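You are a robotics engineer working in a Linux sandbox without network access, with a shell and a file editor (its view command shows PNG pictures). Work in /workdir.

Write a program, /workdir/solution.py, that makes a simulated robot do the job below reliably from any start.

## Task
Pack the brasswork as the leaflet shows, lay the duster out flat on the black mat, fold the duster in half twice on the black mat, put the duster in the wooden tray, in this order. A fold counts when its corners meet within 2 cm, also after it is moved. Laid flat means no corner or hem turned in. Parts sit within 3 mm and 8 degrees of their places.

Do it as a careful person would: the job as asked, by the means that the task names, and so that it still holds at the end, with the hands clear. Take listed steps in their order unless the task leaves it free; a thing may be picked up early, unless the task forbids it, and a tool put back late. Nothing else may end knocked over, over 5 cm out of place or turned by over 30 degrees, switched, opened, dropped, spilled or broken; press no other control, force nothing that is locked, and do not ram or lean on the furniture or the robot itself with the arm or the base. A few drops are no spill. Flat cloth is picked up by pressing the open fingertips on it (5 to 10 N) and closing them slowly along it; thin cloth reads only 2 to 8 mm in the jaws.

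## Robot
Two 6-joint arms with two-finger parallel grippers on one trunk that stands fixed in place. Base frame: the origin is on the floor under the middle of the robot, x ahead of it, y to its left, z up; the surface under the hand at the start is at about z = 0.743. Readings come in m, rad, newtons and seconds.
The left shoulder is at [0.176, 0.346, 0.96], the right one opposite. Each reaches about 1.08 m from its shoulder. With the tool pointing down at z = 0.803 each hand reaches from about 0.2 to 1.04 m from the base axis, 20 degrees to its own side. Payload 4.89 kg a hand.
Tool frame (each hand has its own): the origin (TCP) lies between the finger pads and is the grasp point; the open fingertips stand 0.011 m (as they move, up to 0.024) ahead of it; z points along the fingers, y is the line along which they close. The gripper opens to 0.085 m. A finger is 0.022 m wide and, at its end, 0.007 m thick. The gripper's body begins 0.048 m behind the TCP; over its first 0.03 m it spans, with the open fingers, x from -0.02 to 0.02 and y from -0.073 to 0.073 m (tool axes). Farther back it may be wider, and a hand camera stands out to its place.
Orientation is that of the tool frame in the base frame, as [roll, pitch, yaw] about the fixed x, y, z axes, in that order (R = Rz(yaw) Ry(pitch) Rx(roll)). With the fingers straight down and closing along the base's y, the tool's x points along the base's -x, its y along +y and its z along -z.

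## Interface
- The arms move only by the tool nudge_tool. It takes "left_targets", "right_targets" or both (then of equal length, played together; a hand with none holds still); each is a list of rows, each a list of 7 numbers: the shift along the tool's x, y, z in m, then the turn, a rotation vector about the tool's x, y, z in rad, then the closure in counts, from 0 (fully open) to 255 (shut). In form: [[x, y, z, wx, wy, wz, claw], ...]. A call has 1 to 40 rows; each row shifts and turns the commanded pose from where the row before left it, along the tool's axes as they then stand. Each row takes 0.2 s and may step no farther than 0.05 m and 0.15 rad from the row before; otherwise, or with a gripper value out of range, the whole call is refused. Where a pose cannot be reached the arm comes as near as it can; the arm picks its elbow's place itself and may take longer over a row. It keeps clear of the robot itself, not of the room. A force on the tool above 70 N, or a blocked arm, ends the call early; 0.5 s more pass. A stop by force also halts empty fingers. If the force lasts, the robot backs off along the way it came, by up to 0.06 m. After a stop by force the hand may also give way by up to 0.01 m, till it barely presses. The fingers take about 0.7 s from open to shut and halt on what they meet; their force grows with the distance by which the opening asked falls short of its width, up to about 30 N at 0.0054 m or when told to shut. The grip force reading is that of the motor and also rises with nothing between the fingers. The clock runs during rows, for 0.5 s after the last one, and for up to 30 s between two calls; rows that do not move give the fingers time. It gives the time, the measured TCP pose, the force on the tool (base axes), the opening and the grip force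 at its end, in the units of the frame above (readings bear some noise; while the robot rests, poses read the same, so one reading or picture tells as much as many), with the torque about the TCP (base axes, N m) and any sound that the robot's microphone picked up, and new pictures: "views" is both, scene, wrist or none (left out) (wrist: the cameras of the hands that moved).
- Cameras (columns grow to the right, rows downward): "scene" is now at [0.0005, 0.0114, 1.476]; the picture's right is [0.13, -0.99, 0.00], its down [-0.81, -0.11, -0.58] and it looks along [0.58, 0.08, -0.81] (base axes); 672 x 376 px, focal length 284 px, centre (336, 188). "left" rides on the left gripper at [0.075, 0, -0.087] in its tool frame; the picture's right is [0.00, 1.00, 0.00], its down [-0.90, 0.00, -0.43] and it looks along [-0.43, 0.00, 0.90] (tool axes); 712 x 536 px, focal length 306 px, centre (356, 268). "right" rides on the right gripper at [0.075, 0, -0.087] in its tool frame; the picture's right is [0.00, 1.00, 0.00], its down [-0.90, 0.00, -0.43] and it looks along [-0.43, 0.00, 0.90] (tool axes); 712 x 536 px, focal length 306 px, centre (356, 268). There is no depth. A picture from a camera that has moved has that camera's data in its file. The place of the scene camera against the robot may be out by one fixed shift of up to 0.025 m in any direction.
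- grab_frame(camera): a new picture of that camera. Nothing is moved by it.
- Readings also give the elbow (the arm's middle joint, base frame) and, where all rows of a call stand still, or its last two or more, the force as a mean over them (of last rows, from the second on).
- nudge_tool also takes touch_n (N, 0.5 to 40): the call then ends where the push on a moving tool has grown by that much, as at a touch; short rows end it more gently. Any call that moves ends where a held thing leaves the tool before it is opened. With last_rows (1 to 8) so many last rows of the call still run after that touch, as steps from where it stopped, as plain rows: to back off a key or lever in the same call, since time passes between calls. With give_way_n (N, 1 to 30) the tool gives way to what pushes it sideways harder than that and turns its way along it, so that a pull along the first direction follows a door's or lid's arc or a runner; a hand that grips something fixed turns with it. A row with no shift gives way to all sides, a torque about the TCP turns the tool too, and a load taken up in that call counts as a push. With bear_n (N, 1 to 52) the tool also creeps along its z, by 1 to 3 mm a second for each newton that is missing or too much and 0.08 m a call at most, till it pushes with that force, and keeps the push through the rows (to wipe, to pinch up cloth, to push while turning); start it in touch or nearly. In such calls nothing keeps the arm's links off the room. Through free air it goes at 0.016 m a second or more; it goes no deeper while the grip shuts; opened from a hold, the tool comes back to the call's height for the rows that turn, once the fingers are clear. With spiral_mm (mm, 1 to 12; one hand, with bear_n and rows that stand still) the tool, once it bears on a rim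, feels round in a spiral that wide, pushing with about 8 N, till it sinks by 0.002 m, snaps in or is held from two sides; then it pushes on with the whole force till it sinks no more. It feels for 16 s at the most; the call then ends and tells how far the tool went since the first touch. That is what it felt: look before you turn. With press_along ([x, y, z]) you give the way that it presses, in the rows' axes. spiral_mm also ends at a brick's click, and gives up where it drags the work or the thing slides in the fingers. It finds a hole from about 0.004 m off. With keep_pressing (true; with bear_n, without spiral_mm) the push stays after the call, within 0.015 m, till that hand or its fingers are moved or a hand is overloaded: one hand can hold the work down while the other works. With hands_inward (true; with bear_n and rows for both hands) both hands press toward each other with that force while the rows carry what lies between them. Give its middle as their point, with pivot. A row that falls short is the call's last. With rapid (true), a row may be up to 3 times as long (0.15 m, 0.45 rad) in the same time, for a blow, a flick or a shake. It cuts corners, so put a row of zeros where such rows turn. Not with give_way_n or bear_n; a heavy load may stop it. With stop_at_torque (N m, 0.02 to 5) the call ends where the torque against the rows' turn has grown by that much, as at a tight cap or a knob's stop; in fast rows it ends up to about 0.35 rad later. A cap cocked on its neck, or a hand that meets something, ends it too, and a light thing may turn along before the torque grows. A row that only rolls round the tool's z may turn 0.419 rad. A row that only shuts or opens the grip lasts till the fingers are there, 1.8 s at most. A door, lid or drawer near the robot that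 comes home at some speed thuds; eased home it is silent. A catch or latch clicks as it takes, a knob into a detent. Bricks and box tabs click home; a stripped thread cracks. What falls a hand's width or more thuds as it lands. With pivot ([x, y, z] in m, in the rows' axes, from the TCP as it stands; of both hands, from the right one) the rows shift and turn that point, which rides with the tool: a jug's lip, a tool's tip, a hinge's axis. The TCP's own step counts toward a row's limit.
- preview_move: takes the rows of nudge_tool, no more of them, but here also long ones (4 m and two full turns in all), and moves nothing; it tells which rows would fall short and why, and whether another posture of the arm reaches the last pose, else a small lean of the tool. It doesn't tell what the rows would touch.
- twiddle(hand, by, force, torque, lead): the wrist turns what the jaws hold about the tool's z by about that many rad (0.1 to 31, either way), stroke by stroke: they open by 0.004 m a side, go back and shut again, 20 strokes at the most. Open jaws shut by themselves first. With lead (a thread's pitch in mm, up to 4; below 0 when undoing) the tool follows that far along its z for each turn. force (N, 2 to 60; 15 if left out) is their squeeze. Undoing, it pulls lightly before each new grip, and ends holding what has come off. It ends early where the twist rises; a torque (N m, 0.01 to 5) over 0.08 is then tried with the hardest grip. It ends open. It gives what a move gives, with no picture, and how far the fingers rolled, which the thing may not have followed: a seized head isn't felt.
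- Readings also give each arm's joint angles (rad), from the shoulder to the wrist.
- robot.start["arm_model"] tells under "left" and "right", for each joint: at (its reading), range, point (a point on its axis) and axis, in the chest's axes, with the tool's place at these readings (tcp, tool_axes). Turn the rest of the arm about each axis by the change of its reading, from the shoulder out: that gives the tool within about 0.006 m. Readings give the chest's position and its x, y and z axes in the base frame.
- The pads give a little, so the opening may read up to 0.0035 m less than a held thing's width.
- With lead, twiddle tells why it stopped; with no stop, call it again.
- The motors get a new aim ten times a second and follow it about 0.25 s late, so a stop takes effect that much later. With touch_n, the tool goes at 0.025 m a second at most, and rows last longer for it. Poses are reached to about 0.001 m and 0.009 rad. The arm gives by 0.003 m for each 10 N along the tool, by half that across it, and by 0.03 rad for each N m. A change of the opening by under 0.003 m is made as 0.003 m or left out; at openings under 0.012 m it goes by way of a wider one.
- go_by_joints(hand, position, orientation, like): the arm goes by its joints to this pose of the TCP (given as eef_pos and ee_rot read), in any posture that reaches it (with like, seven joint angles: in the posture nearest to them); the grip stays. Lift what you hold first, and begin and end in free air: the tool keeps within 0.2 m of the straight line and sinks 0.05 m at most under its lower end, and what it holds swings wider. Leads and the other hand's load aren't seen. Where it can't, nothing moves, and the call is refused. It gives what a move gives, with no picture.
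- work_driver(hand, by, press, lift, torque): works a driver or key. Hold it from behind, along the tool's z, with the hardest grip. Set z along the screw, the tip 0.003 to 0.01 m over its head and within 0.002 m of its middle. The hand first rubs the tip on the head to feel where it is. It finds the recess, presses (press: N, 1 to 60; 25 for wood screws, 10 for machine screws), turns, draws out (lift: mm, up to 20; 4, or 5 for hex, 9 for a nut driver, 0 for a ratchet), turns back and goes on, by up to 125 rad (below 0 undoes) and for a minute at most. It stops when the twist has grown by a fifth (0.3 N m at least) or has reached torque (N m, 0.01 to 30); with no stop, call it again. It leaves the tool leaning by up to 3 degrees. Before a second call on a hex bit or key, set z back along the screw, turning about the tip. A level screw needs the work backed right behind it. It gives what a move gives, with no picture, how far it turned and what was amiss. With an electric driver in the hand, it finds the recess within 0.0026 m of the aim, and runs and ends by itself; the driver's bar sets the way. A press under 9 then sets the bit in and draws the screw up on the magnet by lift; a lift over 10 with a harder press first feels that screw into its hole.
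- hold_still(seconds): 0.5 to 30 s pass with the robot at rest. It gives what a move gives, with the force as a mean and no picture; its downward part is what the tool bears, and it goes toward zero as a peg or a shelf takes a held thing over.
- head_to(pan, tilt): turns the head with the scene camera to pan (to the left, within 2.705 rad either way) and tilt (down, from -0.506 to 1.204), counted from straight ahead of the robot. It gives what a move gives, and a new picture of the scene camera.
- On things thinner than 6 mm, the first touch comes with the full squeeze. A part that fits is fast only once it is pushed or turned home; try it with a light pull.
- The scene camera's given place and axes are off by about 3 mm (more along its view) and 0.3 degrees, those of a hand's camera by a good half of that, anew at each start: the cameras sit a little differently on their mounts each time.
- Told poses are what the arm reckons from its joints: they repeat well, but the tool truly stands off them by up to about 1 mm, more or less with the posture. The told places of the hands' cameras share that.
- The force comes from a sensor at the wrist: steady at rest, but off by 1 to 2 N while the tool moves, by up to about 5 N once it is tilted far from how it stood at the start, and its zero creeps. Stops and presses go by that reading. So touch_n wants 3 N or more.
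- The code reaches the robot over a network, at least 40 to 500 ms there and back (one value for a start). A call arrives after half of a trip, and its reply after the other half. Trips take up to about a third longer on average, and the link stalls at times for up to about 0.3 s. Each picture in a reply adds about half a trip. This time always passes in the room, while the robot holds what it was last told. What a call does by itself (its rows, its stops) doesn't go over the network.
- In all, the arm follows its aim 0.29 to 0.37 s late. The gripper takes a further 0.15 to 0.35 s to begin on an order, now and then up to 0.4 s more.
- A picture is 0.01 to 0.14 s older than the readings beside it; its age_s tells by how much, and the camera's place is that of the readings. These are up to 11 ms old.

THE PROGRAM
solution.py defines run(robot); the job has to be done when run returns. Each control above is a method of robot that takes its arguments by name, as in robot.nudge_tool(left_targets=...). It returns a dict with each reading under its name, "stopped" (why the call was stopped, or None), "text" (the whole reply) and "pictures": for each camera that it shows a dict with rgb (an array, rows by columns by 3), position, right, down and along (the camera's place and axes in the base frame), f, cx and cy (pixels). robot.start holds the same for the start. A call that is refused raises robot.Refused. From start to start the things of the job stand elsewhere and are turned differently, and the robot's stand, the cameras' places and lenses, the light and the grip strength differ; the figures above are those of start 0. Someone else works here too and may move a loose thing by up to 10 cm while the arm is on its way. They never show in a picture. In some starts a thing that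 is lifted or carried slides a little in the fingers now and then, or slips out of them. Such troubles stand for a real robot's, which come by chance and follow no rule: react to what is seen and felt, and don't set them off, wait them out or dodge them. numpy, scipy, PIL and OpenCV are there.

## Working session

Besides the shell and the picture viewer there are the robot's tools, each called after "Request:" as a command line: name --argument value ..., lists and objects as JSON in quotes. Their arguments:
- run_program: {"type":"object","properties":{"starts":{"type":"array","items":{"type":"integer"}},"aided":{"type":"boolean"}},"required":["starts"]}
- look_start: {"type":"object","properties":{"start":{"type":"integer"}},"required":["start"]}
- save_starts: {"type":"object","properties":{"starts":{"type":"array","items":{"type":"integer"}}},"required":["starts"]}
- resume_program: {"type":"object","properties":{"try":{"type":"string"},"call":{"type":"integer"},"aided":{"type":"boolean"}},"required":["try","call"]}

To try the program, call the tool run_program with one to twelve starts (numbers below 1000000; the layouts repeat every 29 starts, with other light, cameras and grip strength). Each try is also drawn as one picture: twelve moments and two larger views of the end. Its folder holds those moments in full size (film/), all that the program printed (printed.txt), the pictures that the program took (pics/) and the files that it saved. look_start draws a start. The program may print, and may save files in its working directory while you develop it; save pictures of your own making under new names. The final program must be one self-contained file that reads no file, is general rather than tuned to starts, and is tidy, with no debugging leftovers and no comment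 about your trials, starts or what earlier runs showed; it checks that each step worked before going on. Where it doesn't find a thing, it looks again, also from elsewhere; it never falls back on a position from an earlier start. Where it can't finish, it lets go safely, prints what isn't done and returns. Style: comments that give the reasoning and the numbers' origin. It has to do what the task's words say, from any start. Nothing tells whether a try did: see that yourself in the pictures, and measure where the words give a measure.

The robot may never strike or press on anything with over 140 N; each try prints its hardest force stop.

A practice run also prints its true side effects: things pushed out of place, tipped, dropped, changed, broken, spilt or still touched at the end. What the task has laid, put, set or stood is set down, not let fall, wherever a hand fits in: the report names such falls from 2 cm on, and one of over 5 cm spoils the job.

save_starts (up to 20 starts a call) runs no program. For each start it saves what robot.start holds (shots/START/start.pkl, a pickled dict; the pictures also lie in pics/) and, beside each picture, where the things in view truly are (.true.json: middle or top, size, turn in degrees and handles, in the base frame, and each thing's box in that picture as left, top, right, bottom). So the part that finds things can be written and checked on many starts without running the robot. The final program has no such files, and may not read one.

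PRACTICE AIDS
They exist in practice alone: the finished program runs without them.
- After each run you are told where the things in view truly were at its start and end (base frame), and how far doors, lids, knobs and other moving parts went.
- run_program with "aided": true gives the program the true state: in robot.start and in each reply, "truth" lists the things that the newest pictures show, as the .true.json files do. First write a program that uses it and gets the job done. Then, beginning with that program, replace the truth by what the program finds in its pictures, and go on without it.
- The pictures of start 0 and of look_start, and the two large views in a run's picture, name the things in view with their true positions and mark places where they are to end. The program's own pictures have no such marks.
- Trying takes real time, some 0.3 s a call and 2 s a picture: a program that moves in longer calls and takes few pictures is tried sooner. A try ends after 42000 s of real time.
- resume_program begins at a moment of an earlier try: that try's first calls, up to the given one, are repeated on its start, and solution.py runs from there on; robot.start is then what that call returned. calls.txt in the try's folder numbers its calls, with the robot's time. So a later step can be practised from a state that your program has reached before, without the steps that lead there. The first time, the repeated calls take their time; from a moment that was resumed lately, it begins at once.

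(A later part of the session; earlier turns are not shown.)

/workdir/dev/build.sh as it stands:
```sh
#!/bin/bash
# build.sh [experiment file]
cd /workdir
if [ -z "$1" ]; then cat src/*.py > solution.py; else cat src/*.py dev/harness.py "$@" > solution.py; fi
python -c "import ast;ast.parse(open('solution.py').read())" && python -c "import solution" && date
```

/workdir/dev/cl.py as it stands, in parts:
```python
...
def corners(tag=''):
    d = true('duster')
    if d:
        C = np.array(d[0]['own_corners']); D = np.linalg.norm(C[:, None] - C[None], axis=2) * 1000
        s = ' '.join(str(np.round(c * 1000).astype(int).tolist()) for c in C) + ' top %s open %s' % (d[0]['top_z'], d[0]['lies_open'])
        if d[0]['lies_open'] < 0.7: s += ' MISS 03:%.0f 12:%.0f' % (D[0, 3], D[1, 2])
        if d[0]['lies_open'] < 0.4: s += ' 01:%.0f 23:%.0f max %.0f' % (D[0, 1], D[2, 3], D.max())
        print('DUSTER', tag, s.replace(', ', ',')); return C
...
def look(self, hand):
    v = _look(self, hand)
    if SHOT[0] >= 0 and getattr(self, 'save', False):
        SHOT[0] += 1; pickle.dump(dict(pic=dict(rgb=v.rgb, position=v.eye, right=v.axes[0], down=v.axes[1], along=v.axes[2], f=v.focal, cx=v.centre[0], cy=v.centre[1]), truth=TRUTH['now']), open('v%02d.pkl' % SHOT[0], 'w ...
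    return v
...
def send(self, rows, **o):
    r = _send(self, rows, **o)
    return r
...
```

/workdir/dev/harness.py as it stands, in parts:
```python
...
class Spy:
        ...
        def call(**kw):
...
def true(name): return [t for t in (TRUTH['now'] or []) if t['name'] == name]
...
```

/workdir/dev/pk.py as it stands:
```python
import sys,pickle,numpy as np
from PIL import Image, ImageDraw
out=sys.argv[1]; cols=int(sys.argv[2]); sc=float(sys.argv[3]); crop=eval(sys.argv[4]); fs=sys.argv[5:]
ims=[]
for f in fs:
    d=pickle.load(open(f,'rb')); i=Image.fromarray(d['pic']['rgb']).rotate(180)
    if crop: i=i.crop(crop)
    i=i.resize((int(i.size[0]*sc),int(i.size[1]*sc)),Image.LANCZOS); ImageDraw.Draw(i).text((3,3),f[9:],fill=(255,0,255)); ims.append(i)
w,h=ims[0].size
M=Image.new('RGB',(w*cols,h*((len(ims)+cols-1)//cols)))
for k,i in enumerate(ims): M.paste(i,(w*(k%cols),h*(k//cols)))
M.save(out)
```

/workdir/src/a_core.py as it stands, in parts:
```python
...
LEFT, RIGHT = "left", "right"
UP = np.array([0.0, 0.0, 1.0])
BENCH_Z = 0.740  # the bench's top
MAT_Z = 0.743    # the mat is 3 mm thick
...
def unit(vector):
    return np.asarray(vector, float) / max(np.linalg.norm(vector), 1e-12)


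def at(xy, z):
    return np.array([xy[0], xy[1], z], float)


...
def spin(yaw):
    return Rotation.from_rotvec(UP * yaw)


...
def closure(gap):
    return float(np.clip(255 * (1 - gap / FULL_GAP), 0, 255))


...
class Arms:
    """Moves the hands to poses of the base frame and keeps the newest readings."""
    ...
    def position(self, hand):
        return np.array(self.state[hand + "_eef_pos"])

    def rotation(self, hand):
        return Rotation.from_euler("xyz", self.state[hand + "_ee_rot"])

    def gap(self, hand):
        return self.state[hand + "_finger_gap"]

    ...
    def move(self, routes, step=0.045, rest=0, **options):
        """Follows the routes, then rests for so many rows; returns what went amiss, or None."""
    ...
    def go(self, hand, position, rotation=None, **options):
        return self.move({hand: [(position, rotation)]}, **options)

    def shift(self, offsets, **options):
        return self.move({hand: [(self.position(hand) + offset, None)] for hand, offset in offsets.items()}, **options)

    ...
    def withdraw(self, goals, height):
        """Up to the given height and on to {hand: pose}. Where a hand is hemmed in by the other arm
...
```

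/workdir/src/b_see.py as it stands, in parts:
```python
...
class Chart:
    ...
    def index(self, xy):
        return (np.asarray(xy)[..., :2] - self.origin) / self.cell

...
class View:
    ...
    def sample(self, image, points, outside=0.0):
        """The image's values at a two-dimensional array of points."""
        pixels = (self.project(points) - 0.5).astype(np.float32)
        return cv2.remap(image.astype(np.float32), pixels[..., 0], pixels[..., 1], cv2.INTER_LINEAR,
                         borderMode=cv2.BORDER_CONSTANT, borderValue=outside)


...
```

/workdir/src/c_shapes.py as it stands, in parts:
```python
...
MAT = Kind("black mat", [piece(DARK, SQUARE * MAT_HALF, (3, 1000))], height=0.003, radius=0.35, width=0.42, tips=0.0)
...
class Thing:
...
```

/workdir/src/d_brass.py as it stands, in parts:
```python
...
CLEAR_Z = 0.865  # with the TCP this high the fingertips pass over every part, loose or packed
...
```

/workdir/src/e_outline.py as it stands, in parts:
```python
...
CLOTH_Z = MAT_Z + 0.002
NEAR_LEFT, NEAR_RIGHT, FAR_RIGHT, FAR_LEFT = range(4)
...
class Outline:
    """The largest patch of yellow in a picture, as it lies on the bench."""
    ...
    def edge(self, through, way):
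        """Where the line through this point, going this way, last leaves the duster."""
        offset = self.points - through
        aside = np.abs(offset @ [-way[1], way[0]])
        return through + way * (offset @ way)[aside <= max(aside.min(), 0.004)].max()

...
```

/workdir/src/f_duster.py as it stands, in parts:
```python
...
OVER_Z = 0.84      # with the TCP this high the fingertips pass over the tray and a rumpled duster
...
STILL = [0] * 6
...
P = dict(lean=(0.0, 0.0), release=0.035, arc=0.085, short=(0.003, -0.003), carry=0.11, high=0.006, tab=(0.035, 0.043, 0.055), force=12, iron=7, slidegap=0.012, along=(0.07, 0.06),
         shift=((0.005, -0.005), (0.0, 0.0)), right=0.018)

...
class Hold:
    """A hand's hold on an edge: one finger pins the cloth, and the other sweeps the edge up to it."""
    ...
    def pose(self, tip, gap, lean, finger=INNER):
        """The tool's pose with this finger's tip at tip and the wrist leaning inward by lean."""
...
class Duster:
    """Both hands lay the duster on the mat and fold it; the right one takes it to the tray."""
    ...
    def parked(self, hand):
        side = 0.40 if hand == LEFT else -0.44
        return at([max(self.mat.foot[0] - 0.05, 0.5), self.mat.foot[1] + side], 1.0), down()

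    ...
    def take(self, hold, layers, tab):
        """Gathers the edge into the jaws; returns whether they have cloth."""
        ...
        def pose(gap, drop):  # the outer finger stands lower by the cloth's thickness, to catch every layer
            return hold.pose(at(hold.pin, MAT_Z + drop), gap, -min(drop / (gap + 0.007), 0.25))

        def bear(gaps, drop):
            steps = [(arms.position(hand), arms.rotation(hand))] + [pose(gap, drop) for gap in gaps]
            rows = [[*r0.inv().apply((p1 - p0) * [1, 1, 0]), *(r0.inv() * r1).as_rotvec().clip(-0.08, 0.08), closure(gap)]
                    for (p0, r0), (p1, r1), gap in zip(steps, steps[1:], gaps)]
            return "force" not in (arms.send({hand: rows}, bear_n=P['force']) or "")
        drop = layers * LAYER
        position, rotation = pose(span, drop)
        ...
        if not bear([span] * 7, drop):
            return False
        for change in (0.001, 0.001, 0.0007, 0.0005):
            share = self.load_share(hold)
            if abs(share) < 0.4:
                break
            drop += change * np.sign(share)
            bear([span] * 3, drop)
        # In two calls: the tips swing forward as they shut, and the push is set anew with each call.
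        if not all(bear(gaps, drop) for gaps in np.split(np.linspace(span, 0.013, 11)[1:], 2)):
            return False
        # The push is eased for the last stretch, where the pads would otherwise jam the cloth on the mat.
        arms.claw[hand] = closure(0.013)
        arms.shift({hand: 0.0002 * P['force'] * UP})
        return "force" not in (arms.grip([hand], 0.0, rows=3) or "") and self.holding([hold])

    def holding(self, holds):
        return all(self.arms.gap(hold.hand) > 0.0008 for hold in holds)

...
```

```bash
cd /workdir; for s in 58 61 63 65 69; do echo == $s; awk '/^FOLD1/{p=1;print a; print b} {a=b;b=$0} p{print} /^FOLD2/{exit}' runs/021_start$s/log.txt | grep -E 'SEE|DUSTER|L\[.*R\[' | sed 's/nudge_tool//; s/top 0.*//; s/gap 0.0[0-9]*//g' | cut -c1-150; done; fs=""; for s in 58 61 63 69; do n=$(grep 'DUSTER carried' runs/021_start$s/log.txt | sed -n 2p | grep -o 'v[0-9]*' | cut -c2-); n=$((10#$n)); for k in $((n-4)) $((n-1)) $n $((n+1)); do fs="$fs runs/021_start$s/v$(printf %02d $k).pkl"; done; done; python dev/pk.py /tmp/a.png 4 0.85 "(120,150,592,500)" $fs
```

```text
== 58
SEE v12 [343,243] [343,-134] [531,-156] [531,238] area 0.505 yaw -0.02
DUSTER  [342,244,744] [348,-136,744] [340,-128,745] [350,245,746] 
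DUSTER taken v14 [342,244,744] [366,-118,744] [353,-119,757] [352,245,747] 
  #95   L[7] [ 0.5119 -0.0363  0.8333] F[0.0, -0.3, -0.2]  R[7] [ 0.3955 -0.0235  0.8378] F[-0.6, -0.4, 0.0]  t=174.2
  #97   L[18] [0.5133 0.1933 0.7828] F[-0.3, 0.0, 0.0]  R[18] [0.3948 0.2044 0.7836] F[-0.2, -0.4, 1.4]  t=178.6
DUSTER carried v17 [342,244,744] [355,187,759] [343,191,762] [352,245,746] 
  #100   L[5] [0.5125 0.2111 0.7828] F[0.0, 0.0, -0.8]  R[5] [0.3944 0.2214 0.7826] F[0.0, -0.8, 0.1]  t=180.5
  #101   L[7] [0.5127 0.2541 0.7809] F[0.0, 0.1, 0.2]  R[7] [0.3952 0.2653 0.7817] F[-0.2, -0.4, 0.1]  t=182.6
  #102  {'bear_n': 7} L[7] [0.5104 0.255  0.7718] F[-1.7, -0.4, 5.9]  R[7] [0.3993 0.2664 0.771 ] F[-2.1, -0.3, 6.0]  t=184.7
  #103   L[3] [0.5099 0.2551 0.8299] F[-0.6, -0.2, -0.2]  R[3] [0.3997 0.266  0.829 ] F[0.0, -0.1, -0.2]  t=186.0
  #105   L[19] [0.4148 0.1427 0.9505] F[-0.1, -0.2, 0.2]  R[19] [ 0.5032 -0.3421  0.9992] F[0.2, 0.2, -0.1]  t=191.2
SEE v18 [339,247] [335,56] [537,59] [517,257] area 0.266 yaw 0.04
DUSTER  [342,244,744] [346,238,753] [339,246,747] [352,245,746] 
== 61
SEE v12 [440,149] [442,-232] [634,-251] [634,146] area 0.511 yaw -0.02
DUSTER  [441,149,744] [443,-233,744] [440,-227,745] [451,148,748] 
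DUSTER taken v14 [441,149,744] [462,-228,744] [456,-197,783] [452,148,748] 
  #96   L[7] [ 0.6159 -0.1348  0.8342] F[0.1, 0.5, 0.4]  R[7] [ 0.5016 -0.1231  0.8376] F[-0.4, 0.2, 1.2]  t=173.1
  #98   L[18] [0.6161 0.089  0.7827] F[-0.5, 0.9, 0.6]  R[18] [0.4938 0.0977 0.7833] F[-0.3, 0.3, 1.6]  t=177.5
DUSTER carried v17 [441,149,744] [446,74,752] [436,106,775] [451,148,746] 
  #101   L[5] [0.6153 0.1054 0.7863] F[-0.2, 0.5, 1.0]  R[5] [0.4948 0.1146 0.7864] F[-0.9, 0.4, 1.1]  t=179.3
  #102   L[8] [0.6149 0.1563 0.7811] F[0.1, 0.2, 1.2]  R[8] [0.4944 0.1645 0.7813] F[-0.8, 0.2, 1.0]  t=181.6
  #103  {'bear_n': 7} L[7] [0.6125 0.1572 0.773 ] F[0.1, 0.2, 1.0]  R[7] [0.4971 0.1655 0.7743] F[-1.4, 0.6, 1.4]  t=183.7
  #104   L[3] [0.6131 0.1572 0.8326] F[0.1, -0.1, 0.6]  R[3] [0.4975 0.1653 0.8344] F[-1.1, 0.1, 0.3]  t=185.0
  #106   L[18] [0.5159 0.0478 0.9503] F[0.6, -0.4, 0.3]  R[18] [ 0.585  -0.4413  0.9984] F[-0.5, 0.8, -0.3]  t=190.1
SEE v18 [435,146] [437,-40] [638,-28] [612,163] area 0.265 yaw 0.07
DUSTER  [441,149,744] [432,131,756] [435,143,746] [451,148,746] 
== 63
SEE v12 [441,246] [444,-128] [634,-151] [634,245] area 0.504 yaw -0.02
DUSTER  [441,246,744] [450,-132,744] [442,-125,745] [451,247,746] 
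DUSTER taken v14 [442,245,744] [467,-113,744] [456,-114,752] [454,246,747] 
  #104   L[7] [ 0.6138 -0.0336  0.8327] F[1.3, 0.0, -0.2]  R[7] [ 0.4929 -0.0224  0.8373] F[-0.3, -0.9, -1.0]  t=192.3
  #106   L[18] [0.615  0.1879 0.7824] F[-4.4, 0.7, 1.3]  R[18] [0.4866 0.1981 0.7836] F[5.1, -1.6, -1.0]  t=196.8
DUSTER carried v17 [442,246,744] [446,189,753] [436,192,761] [454,247,746] 
  #109   L[5] [0.617  0.2033 0.7866] F[0.9, -0.1, 1.1]  R[5] [0.4832 0.2152 0.7865] F[0.0, -0.5, -1.0]  t=198.9
  #110   L[8] [0.6158 0.255  0.7812] F[1.8, 0.1, 0.4]  R[8] [0.4849 0.2655 0.7819] F[-0.2, -0.4, -0.5]  t=201.3
  #111  {'bear_n': 7} L[7] [0.6129 0.2554 0.7719] F[1.8, 0.6, 3.1]  R[7] [0.4896 0.2667 0.7713] F[-1.8, -1.3, 5.4]  t=203.4
  #112   L[3] [0.6128 0.2555 0.8308] F[1.1, 0.3, 0.2]  R[3] [0.4901 0.2665 0.8283] F[-0.8, -0.4, -0.6]  t=204.7
  #114   L[18] [0.5166 0.1491 0.951 ] F[0.5, 0.5, -1.7]  R[18] [ 0.5848 -0.3398  0.9996] F[0.6, 0.5, 0.0]  t=209.9
SEE v18 [432,261] [437,68] [636,74] [610,269] area 0.272 yaw 0.06
DUSTER  [441,245,744] [437,248,751] [433,259,744] [454,247,746] 
== 65
SEE v11 [441,196] [440,-184] [626,-205] [634,191] area 0.505 yaw -0.03
DUSTER  [441,196,744] [443,-185,744] [437,-176,746] [450,199,746] 
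DUSTER taken v13 [441,196,744] [464,-176,744] [449,-170,763] [451,199,747] 
  #91   L[7] [ 0.6099 -0.0887  0.8324] F[0.8, -0.2, -0.1]  R[7] [ 0.4989 -0.0744  0.8375] F[1.3, -1.2, 0.3]  t=199.8
  #93   L[18] [0.6148 0.1331 0.7827] F[-0.2, -0.3, 0.0]  R[18] [0.4943 0.1415 0.782 ] F[1.3, -0.6, 0.7]  t=205.1
DUSTER carried v16 [441,196,744] [449,118,752] [433,131,762] [451,199,746] 
  #96   L[5] [0.6142 0.1498 0.7862] F[0.5, 0.1, -0.2]  R[5] [0.4952 0.1581 0.7875] F[0.1, -1.5, -0.2]  t=208.7
  #97   L[8] [0.6163 0.2003 0.782 ] F[0.5, -0.5, 0.3]  R[8] [0.4944 0.2096 0.7811] F[0.4, -0.5, 0.3]  t=211.3
  #98  {'bear_n': 7} L[7] [0.6126 0.2007 0.7713] F[1.4, -0.3, 7.4]  R[7] [0.4979 0.2101 0.7743] F[-1.7, -1.2, 6.7]  t=213.7
  #99   L[3] [0.6117 0.2012 0.8286] F[0.4, 0.5, -0.4]  R[3] [0.4978 0.2098 0.8313] F[0.9, -0.1, -0.2]  t=215.4
  #101   L[18] [0.5129 0.0937 0.9493] F[-0.1, 0.6, -0.6]  R[18] [ 0.5852 -0.3912  1.0017] F[0.4, 0.5, 0.0]  t=221.2
SEE v17 [433,191] [433,9] [639,15] [624,189] area 0.257 yaw 0.03
DUSTER  [441,196,744] [438,189,750] [432,188,745] [451,199,746] 
== 69
SEE v11 [442,199] [425,-169] [623,-198] [629,194] area 0.505 yaw -0.05
DUSTER  [441,199,744] [445,-183,744] [424,-168,744] [431,185,745] 
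DUSTER taken v13 [441,199,744] [470,-165,744] [436,-147,779] [431,185,745] 
  #91   L[7] [ 0.6068 -0.0835  0.8333] F[0.5, 1.3, 0.0]  R[7] [ 0.4886 -0.0689  0.8374] F[1.4, -0.5, -0.2]  t=193.0
  #93   L[18] [0.608  0.1401 0.782 ] F[1.1, 0.8, 1.3]  R[18] [0.4946 0.1563 0.7831] F[1.3, -0.4, -0.1]  t=198.1
DUSTER carried v16 [441,199,744] [465,143,750] [444,158,780] [439,200,746] 
  #96   L[5] [0.6094 0.156  0.7873] F[1.0, 1.2, 0.7]  R[5] [0.4957 0.1732 0.7867] F[0.9, -0.4, -0.2]  t=201.1
  #97   L[8] [0.6105 0.2066 0.7811] F[0.2, 1.0, -0.1]  R[8] [0.4961 0.2231 0.7818] F[1.1, 0.0, 0.1]  t=203.6
  #98  {'bear_n': 7} L[7] [0.6082 0.2077 0.7729] F[2.7, 0.8, 5.5]  R[7] [0.5001 0.2245 0.7732] F[-0.5, -0.3, 5.4]  t=205.9
  #99   L[2] [0.6072 0.2082 0.8303] F[0.2, 1.3, -0.6]  R[2] [0.5005 0.2234 0.8297] F[1.7, -0.3, -0.1]  t=207.4
  #101   L[19] [0.5082 0.1013 0.9508] F[0.3, -0.7, 0.0]  R[19] [ 0.5832 -0.3885  1.0014] F[0.0, 0.1, 0.0]  t=213.3
SEE v17 [442,218] [425,28] [642,27] [620,221] area 0.272 yaw 0.01
DUSTER  [441,199,744] [456,215,750] [442,217,744] [439,201,746] 
```

View /tmp/a.png

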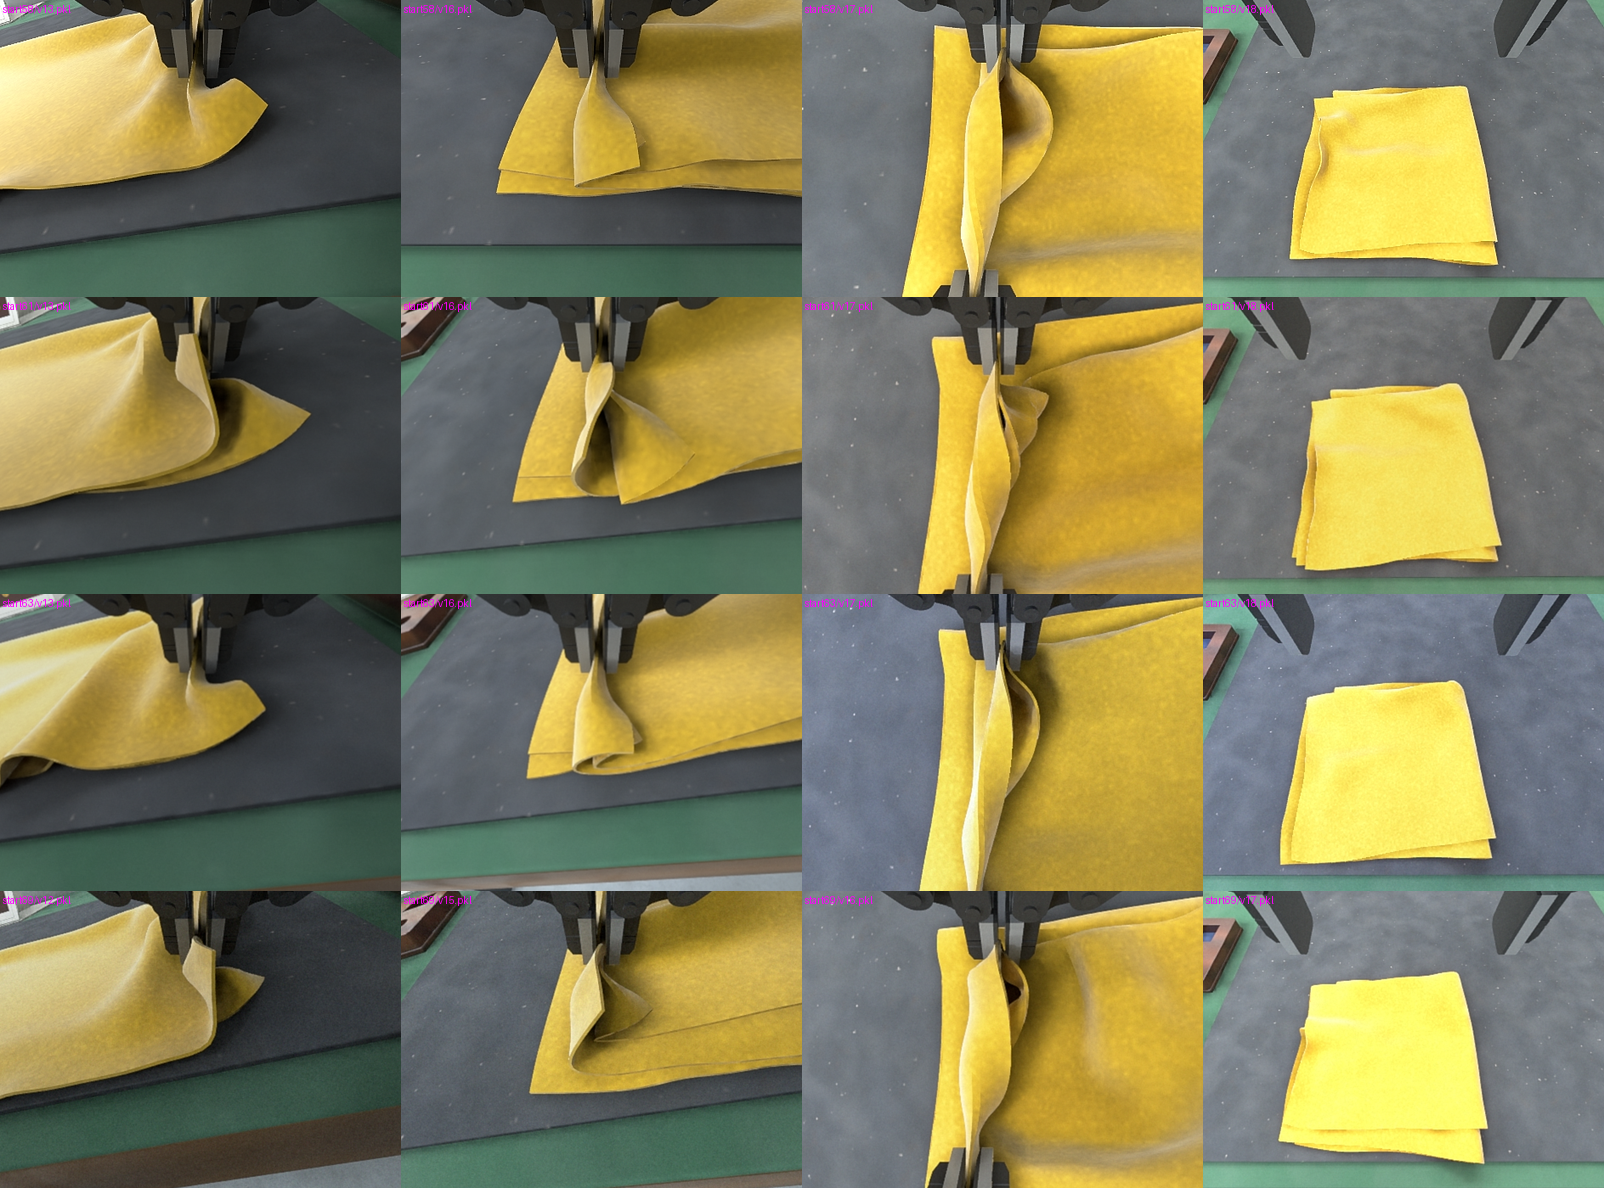

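```bash
cd /workdir; fs=""; for d in 020_start4 020_start7 020_start26 019_start5 019_start9 020_start2; do n=$(grep 'DUSTER taken' runs/$d/log.txt | sed -n 2p | grep -o 'v[0-9]*' | cut -c2-); n=$((10#$n)); [ $d = 020_start4 ] || n=$((n-1)); fs="$fs runs/$d/v$(printf %02d $n).pkl"; done; python dev/pk.py /tmp/a.png 3 2.0 "(230,150,490,400)" $fs; for s in 60 64; do awk '/^FOLD1/{p=1} p{print} /^FOLD2/{exit}' runs/021_start$s/log.txt | sed 's/nudge_tool//; s/top 0.*//;s/(the rea.*//' | cut -c1-130 | head -24; done
```

```text
FOLD1
  #71   R[10] [ 0.4385 -0.2195  0.7682] F[-0.5, 0.3, 0.3] gap 0.0516 t=159.1
  #72  {'bear_n': 12} R[7] [ 0.4387 -0.22    0.7649] F[-2.9, -1.7, 12.0] gap 0.0532 t=161.5
  #73  {'bear_n': 12} R[3] [ 0.4387 -0.2197  0.7649] F[-2.8, -1.6, 12.1] gap 0.0528 t=163.2
  #74  {'bear_n': 12} R[3] [ 0.4386 -0.2187  0.765 ] F[-2.5, -1.4, 11.9] gap 0.0528 t=164.9
  #75  {'bear_n': 12} R[3] [ 0.4388 -0.2183  0.7648] F[-2.1, 0.6, 11.2] gap 0.0532 t=166.5
  #76  {'bear_n': 12} R[5] [ 0.4386 -0.2095  0.7678] F[-1.1, 1.4, 14.2] gap 0.0332 t=168.5
  #77  {'bear_n': 12} R[5] [ 0.4372 -0.1997  0.7697] F[0.2, 0.7, 1.7] gap 0.0116 t=171.0 STOP: stopped in row 5 (right hand): the 
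TAKE False 
  #78   R[1] [ 0.4373 -0.1995  0.7709] F[-0.1, 0.5, 0.6] gap 0.0516 t=172.9
  #79   R[1] [ 0.4386 -0.195   0.7753] F[0.3, -0.2, -0.4] gap 0.0516 t=174.2
  #80   R[5] [ 0.4385 -0.2094  0.7748] F[0.2, 0.5, 0.1] gap 0.0348 t=176.2
  #81   R[7] [ 0.4387 -0.2532  0.7731] F[0.4, 1.5, 0.3] gap 0.0348 t=178.6
  #82   R[2] [ 0.4381 -0.2532  0.8331] F[0.6, 1.0, -0.3] gap 0.0348 t=180.2
FOLD False 
  #83 preview_move  PREVIEW every row is in reach
  #84   L[10] [ 0.4417 -0.0488  1.0101] F[0.5, -0.8, -0.7] gap 0.0853 R[10] [ 0.5351 -0.4406  1.0012] F[0.1, 0.6, 0.0] gap 0.0348 
  #85 grab_frame {'camera': 'left'}
SEE v12 [386,129] [389,-251] [580,-267] [575,129] area 0.512 yaw -0.01
DUSTER  [387,130,744] [401,-234,744] [388,-238,765] [393,131,746] 
  #86   R[10] [ 0.4339 -0.239   0.7685] F[0.3, 0.8, 0.2] gap 0.0528 t=187.3
  #87  {'bear_n': 12} R[7] [ 0.4339 -0.2393  0.7649] F[-2.6, -1.9, 12.7] gap 0.0540 t=189.7
  #88  {'bear_n': 12} R[3] [ 0.4341 -0.2384  0.7649] F[-1.9, -1.7, 11.6] gap 0.0536 t=191.3
  #89  {'bear_n': 12} R[3] [ 0.4341 -0.2384  0.7648] F[-1.0, -0.7, 11.5] gap 0.0536 t=193.0
FOLD1
  #73   R[10] [ 0.3826 -0.1188  0.7678] F[-0.5, -0.1, 0.4] gap 0.0524 t=152.8
  #74  {'bear_n': 12} R[7] [ 0.3813 -0.119   0.7644] F[-2.4, -1.9, 12.0] gap 0.0537 t=155.1
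  #75  {'bear_n': 12} R[3] [ 0.3813 -0.1194  0.7643] F[-2.9, -1.9, 11.6] gap 0.0541 t=156.6
  #76  {'bear_n': 12} R[3] [ 0.3816 -0.1185  0.7641] F[-4.1, -1.4, 11.8] gap 0.0537 t=158.0
  #77  {'bear_n': 12} R[5] [ 0.3817 -0.1089  0.7671] F[-1.4, -3.4, 11.5] gap 0.0326 t=160.0
  #78  {'bear_n': 12} R[5] [ 0.382  -0.1     0.7682] F[-2.1, -3.1, 9.4] gap 0.0105 t=163.0 STOP: stopped in row 5 (right hand): th
TAKE False 
  #79   R[1] [ 0.3816 -0.1     0.77  ] F[-1.2, -0.2, -0.1] gap 0.0520 t=164.6
  #80   R[1] [ 0.3816 -0.094   0.7754] F[-0.5, -0.1, -0.1] gap 0.0520 t=165.7
  #81   R[5] [ 0.3823 -0.1094  0.7742] F[-0.4, 0.0, 0.1] gap 0.0354 t=167.6
  #82   R[7] [ 0.381  -0.153   0.7733] F[0.1, 0.9, 0.3] gap 0.0354 t=169.8
  #83   R[2] [ 0.3814 -0.1521  0.8337] F[-0.4, 0.0, -0.2] gap 0.0354 t=171.1
FOLD False 
  #84 preview_move  PREVIEW every row is in reach
  #85   L[10] [0.3885 0.0508 1.0104] F[-0.3, 1.0, 0.3] gap 0.0847 R[10] [ 0.4998 -0.3401  0.9995] F[-0.3, 0.2, -0.3] gap 0.0354 t=
  #86 grab_frame {'camera': 'left'}
SEE v12 [337,235] [344,-160] [532,-160] [524,230] area 0.511 yaw 0.01
DUSTER  [337,235,744] [353,-125,744] [344,-158,751] [330,218,746] 
  #87   R[10] [ 0.3894 -0.1369  0.7685] F[-0.6, 0.2, 0.1] gap 0.0520 t=177.7
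  #88  {'bear_n': 12} R[7] [ 0.3887 -0.1374  0.7643] F[-2.3, -2.2, 12.4] gap 0.0537 t=180.0
  #89  {'bear_n': 12} R[3] [ 0.3885 -0.1375  0.7641] F[-0.3, -0.6, 11.0] gap 0.0537 t=181.4
  #90  {'bear_n': 12} R[3] [ 0.3886 -0.1359  0.764 ] F[-0.4, -0.9, 10.7] gap 0.0537 t=182.9
  #91  {'bear_n': 12} R[5] [ 0.3883 -0.1276  0.7669] F[0.2, -0.4, 13.6] gap 0.0299 t=184.9
```

View /tmp/a.png

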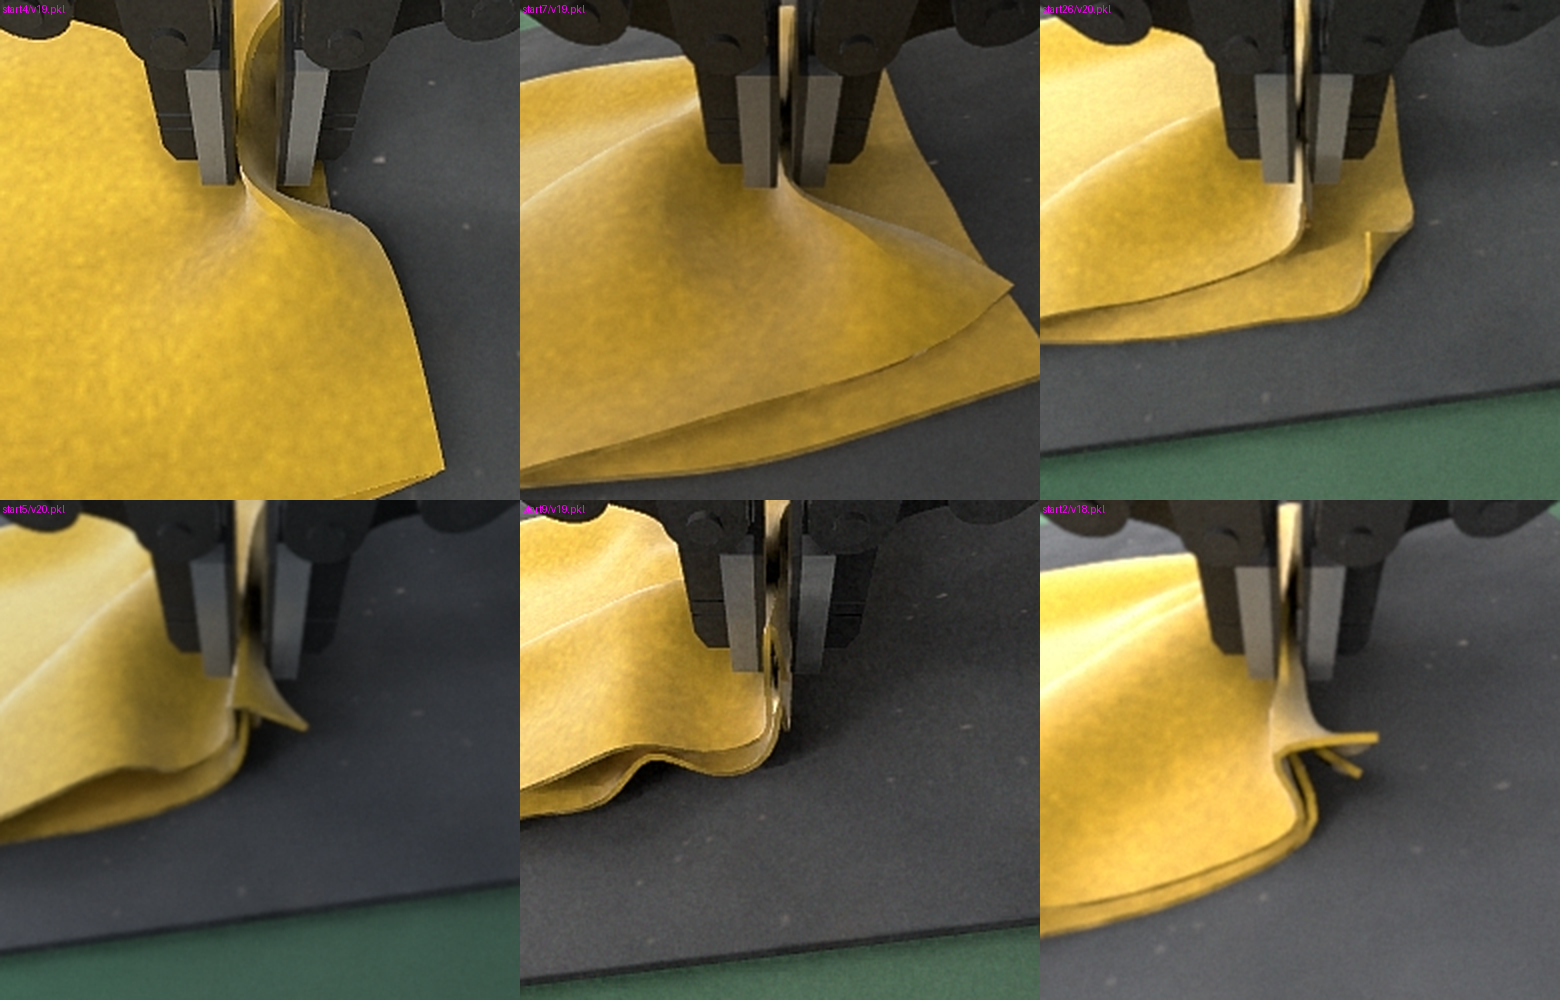

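```bash
cd /workdir; sed -n '68,75p' runs/021_start64/calls.txt | cut -c1-140; grep -B8 '^FOLD1' runs/021_start64/log.txt | cut -c1-170;  grep -B8 '^FOLD1' runs/021_start60/log.txt | cut -c1-170; grep -h LOCATE runs/021_start6[04]/log.txt | cut -c1-100; grep -h CALIB runs/021_start6[04]/log.txt | cut -c1-100
```

```text
68 142.3 s nudge_tool
69 143.7 s nudge_tool
70 144.0 s preview_move
71 149.3 s nudge_tool
72 149.6 s grab_frame
73 152.8 s nudge_tool
74 155.1 s nudge_tool
75 156.6 s nudge_tool
  #68 nudge_tool {'bear_n': 7} L[7] [0.3205 0.1752 0.7699] F[-0.1, 1.6, 6.4] gap 0.0347 R[7] [ 0.3271 -0.0545  0.7702] F[-0.1, -0.7, 6.0] gap 0.0357 t=142.3
  #69 nudge_tool  L[3] [0.3208 0.1752 0.8272] F[0.0, 0.4, -0.1] gap 0.0347 R[3] [ 0.3266 -0.0548  0.8273] F[-0.5, 0.1, -0.2] gap 0.0354 t=143.7
FOLD True 
  #70 preview_move  PREVIEW every row is in reach
  #71 nudge_tool  L[17] [0.3903 0.055  1.01  ] F[-0.2, 1.0, 0.2] gap 0.0847 R[17] [ 0.5004 -0.3392  1.001 ] F[-0.4, 0.4, -0.3] gap 0.0354 t=149.3
  #72 grab_frame {'camera': 'left'}
SEE v11 [340,245] [337,-131] [529,-154] [529,242] area 0.508 yaw -0.02
DUSTER  [340,244,744] [345,-136,744] [338,-129,746] [345,245,747] top 0.763 open 0.52 MISS 03:6 12:10
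FOLD1
  #66 nudge_tool {'bear_n': 7} L[7] [0.3715 0.0762 0.7704] F[0.2, 0.5, 6.8] gap 0.0348 R[7] [ 0.3799 -0.1554  0.7705] F[0.3, -0.3, 6.2] gap 0.0352 t=148.2
  #67 nudge_tool  L[3] [0.372  0.0763 0.8276] F[0.1, 0.2, -0.3] gap 0.0348 R[3] [ 0.3792 -0.1556  0.8279] F[-0.2, 0.4, -0.2] gap 0.0348 t=149.8
FOLD True 
  #68 preview_move  PREVIEW every row is in reach
  #69 nudge_tool  L[17] [ 0.4423 -0.0441  1.0097] F[0.5, -0.7, -0.1] gap 0.0853 R[17] [ 0.5358 -0.4419  0.999 ] F[0.0, 0.7, 0.0] gap 0.0348 t=155.4
  #70 grab_frame {'camera': 'left'}
SEE v11 [391,146] [394,-233] [583,-253] [581,144] area 0.508 yaw -0.01
DUSTER  [391,147,744] [397,-235,744] [392,-229,746] [397,147,747] top 0.763 open 0.52 MISS 03:7 12:8
FOLD1
LOCATE black mat [ 0.5852 -0.0008  0.74  ] yaw -0.000 m 0.97 (err mm [ 0.2 -0.8 -1.5] tilt None yaw 
LOCATE wooden tray [ 0.5176 -0.4523  0.74  ] yaw 0.049 m 0.94 (err mm [-0.4  0.7  0. ] tilt 0 yaw -8
LOCATE black mat [0.5347 0.1    0.74  ] yaw -0.002 m 0.96 (err mm [-0.3  0.  -1.5] tilt None yaw 90.
LOCATE wooden tray [ 0.4722 -0.368   0.74  ] yaw -0.011 m 0.90 (err mm [-0.8 -1.   0. ] tilt 0 yaw -
LOCATE wooden tray [ 0.4723 -0.3686  0.74  ] yaw -0.012 m 0.97 (err mm [-0.7 -1.6  0. ] tilt 0 yaw -
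CALIBRATE None (array([ 0.0016, -0.001 , -0.0016]), 'carrying block [0.62   0.3941 0.74  ] yaw -0.00
CALIBRATE None (array([-0.001 ,  0.0006,  0.0005]), 'carrying block [0.5694 0.4951 0.74  ] yaw -0.00
```

```bash
cd /workdir; python - <<'E'
s=open('src/f_duster.py').read()
i=s.index("        # In two calls: the tips swing"); j=s.index("    def holding(self")
s=s[:i]+'''        # In short calls: the tips swing forward as they shut, and the push is set anew with each call.
        eased = P['eased']
        gaps = np.linspace(span, eased, int(np.ceil((span - eased) / 0.0045)) + 1)[1:]
        if not all(bear(part, drop) for part in np.array_split(gaps, int(np.ceil(len(gaps) / 6)))):
            return False
        # The push is eased for the last stretch, where the pads would otherwise jam the cloth on the mat.
        arms.shift({hand: (0.0002 * P['force'] + P['extra']) * UP})
        back = arms.rotation(hand).inv()
        rows = [[*back.apply(at(hold.inward, 0) * (eased - 0.006) / 8 + 0.0001 * UP), 0, 0, 0, closure(gap)] for gap in np.linspace(eased, 0.0, 5)[1:]]
        arms.claw[hand] = closure(0.0)
        return "force" not in (arms.send({hand: rows + [STILL + [255]] * 2}) or "") and self.holding([hold])

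'''+s[j:]
s=s.replace("""            return "force" not in (arms.send({hand: rows}, bear_n=P['force']) or "")
""","""            arms.claw[hand] = closure(gaps[-1])
            return "force" not in (arms.send({hand: rows}, bear_n=P['force']) or "")
""")
s=s.replace("right=0.018)","right=0.018, eased=0.013, extra=0.0)")
open('src/f_duster.py','w').write(s)
E
cat > dev/e7.py <<'E'

def setup(robot):
    arms = Arms(robot); arms.save = True
    d = Duster(arms)
    arms.look(LEFT)
    d.mat = Thing(MAT, at(true('black mat')[0]['top'], BENCH_Z), spin(0))
    return arms, d

@logged
def run(robot):
    arms, d = setup(robot)
    o = Outline(arms.look(LEFT)); corners()
    for hand, along, V in TRIALS:
        P.update(V)
        a, b, t = o.corners[[NEAR_RIGHT, FAR_RIGHT, NEAR_LEFT] if hand == RIGHT else [NEAR_LEFT, FAR_LEFT, NEAR_RIGHT]]
        inward = unit(t - a); tab = P['tab'][1]
        hold = Hold(hand, o.edge(a + along * unit(b - a), -inward) + tab * inward, inward, 0.0)
        arms.withdraw({h: d.parked(h) for h in (LEFT, RIGHT) if h != hand and arms.position(h)[2] < 0.95 or h != hand and hand == RIGHT and abs(arms.position(h)[1]) < 0.3} or {hand: (arms.position(hand), None)}, CLEAR_Z)
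        print('TRIAL', hand, along, V)
        ok = d.take(hold, 2, tab)
        arms.look(hand)
        arms.move({hand: [hold.pose(at(hold.pin + 0.01 * inward, MAT_Z + 0.015), 0.0, -0.2), hold.pose(at(hold.pin + 0.04 * inward, MAT_Z + 0.035), 0.0, -0.2)]}, step=0.015)
        v = arms.look(hand); corners('lifted')
        deep, aside = np.meshgrid(np.arange(0, 0.06, 0.002), np.arange(-0.03, 0.03, 0.002))
        pts = hold.pin + (deep[..., None] - tab) * inward + aside[..., None] * unit(b - a)
        y = v.sample(v.yellow, np.dstack([pts, np.full(deep.shape, CLOTH_Z)])).sum(0) > 3
        print('RESULT', hand, along, V, ok, 'gap', arms.gap(hand), 'bare to', 2 * int(np.argmax(np.r_[y, True])))
        arms.move({hand: [hold.pose(at(hold.pin + 0.01 * inward, MAT_Z + 0.02), 0.0, -0.1), hold.pose(at(hold.pin, MAT_Z + 0.008), 0.0, 0.0)]}, step=0.015)
        arms.claw[hand] = closure(0.04)
        arms.move({hand: [hold.pose(at(hold.pin, MAT_Z + 0.008), 0.04, 0.0)]}, step=0.006, rest=1)
        arms.go(hand, at(arms.position(hand), OVER_Z)); arms.look(hand); corners('back')
    print('DONE')
A, B = dict(eased=0.013, extra=0.0), dict(eased=0.026, extra=0.001)
TRIALS = [(RIGHT, 0.045, B), (RIGHT, 0.045, B), (RIGHT, 0.1, B), (LEFT, 0.05, B), (LEFT, 0.05, A), (LEFT, 0.1, B)]
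E
dev/build.sh dev/cl.py dev/e7.py; python dev/mock.py 6; grep -E 'RESULT' /tmp/mock/log.txt | head -2
```

```text
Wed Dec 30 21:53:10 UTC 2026
DONE
t=123.6
RESULT right 0.045 {'eased': 0.026, 'extra': 0.001} True gap 0.003 bare to 0
RESULT right 0.045 {'eased': 0.026, 'extra': 0.001} True gap 0.003 bare to 0
```

Request:
resume_program --try "021_start64" --call 71 --aided true

```text
start 64: the program ran to its end; ended at 300 s after 102 calls; force stops 1, the hardest at 95 N; side effects: none; picture: runs/022_start64/film.png
truly, at the start (base frame, m): engine lamp middle [0.362, 0.587, 0.773], turned -53.0 degrees; safety valve middle [0.429, 0.679, 0.769], turned 62.0 degrees; engine lamp middle [0.459, 0.452, 0.773], turned -114.0 degrees; grease cup middle [0.396, 0.433, 0.758], turned -38.0 degrees; whistle middle [0.612, 0.66, 0.777], turned -85.0 degrees; grease cup middle [0.362, 0.488, 0.758], turned -110.0 degrees; duster middle [0.749, -0.333, 0.744], its own corners [[0.542, -0.159, 0.744], [0.572, -0.518, 0.751], [0.946, -0.509, 0.741], [0.915, -0.128, 0.741]], 99% lying open; black mat top [0.535, 0.1, 0.743], turned 90.0 degrees; brass tray top [0.473, -0.367, 0.745], turned -91.0 degrees; carrying block middle [0.57, 0.495, 0.752], turned -90.0 degrees; wooden tray middle [0.473, -0.367, 0.754], turned -91.0 degrees; leaflet middle [0.885, 0.465, 0.873], turned -92.0 degrees
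truly, at the end (base frame, m): engine lamp middle [0.459, 0.452, 0.773], turned -114.0 degrees; grease cup middle [0.396, 0.433, 0.758], turned -38.0 degrees; duster middle [0.431, 0.052, 0.748], its own corners [[0.359, 0.24, 0.744], [0.375, -0.127, 0.744], [0.355, -0.128, 0.744], [0.355, 0.24, 0.754]], 46% lying open; black mat top [0.535, 0.1, 0.743], turned 90.0 degrees; brass tray top [0.473, -0.367, 0.745], turned -91.0 degrees; wooden tray middle [0.473, -0.367, 0.754], turned -91.0 degrees; carrying block middle [0.57, 0.495, 0.752], turned -90.0 degrees
```

```bash
cd /workdir; grep -E 'RESULT|STOP|DUSTER' runs/022_start64/log.txt | sed 's/nudge_tool//; s/top 0.*//;s/(the rea.*//' | cut -c1-190; python dev/pk.py /tmp/a.png 6 1.0 "(220,150,500,430)" $(ls runs/022_start64/v*.pkl | tail -18)
```

```text
DUSTER  [340,244,744] [345,-136,744] [338,-129,746] [345,245,747] 
DUSTER lifted [340,244,744] [350,-62,776] [342,-65,785] [345,245,747] 
RESULT right 0.045 {'eased': 0.026, 'extra': 0.001} True gap 0.0051 bare to 60
DUSTER back [340,244,744] [350,-118,746] [341,-118,755] [345,245,747] 
DUSTER lifted [340,244,744] [352,-64,775] [343,-68,788] [345,245,747] 
RESULT right 0.045 {'eased': 0.026, 'extra': 0.001} True gap 0.0051 bare to 60
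DUSTER back [340,244,744] [350,-120,747] [342,-119,758] [345,245,747] 
DUSTER lifted [340,244,744] [398,-105,754] [348,-70,795] [345,245,747] 
RESULT right 0.1 {'eased': 0.026, 'extra': 0.001} True gap 0.0031 bare to 44
DUSTER back [340,244,744] [375,-127,744] [356,-128,744] [345,245,747] 
DUSTER lifted [347,181,775] [375,-127,744] [355,-128,744] [352,182,781] 
RESULT left 0.05 {'eased': 0.026, 'extra': 0.001} True gap 0.0061 bare to 60
DUSTER back [352,233,744] [375,-127,744] [355,-128,744] [347,231,762] 
  #78  {'bear_n': 12} L[4] [0.3892 0.2092 0.7685] F[-0.8, 0.6, 7.3] gap 0.0116 t=264.5 STOP: stopped in row 4 (left hand): the force on the tool passed its limit at 95 N 
DUSTER lifted [353,189,783] [375,-127,744] [355,-128,744] [352,174,808] 
RESULT left 0.05 {'eased': 0.013, 'extra': 0.0} False gap 0.0112 bare to 56
DUSTER back [351,240,744] [375,-127,744] [355,-128,744] [349,239,753] 
DUSTER lifted [357,202,765] [375,-127,744] [355,-128,744] [365,204,778] 
RESULT left 0.1 {'eased': 0.026, 'extra': 0.001} True gap 0.0031 bare to 56
DUSTER back [359,240,744] [375,-127,744] [355,-128,744] [355,240,754] 
```

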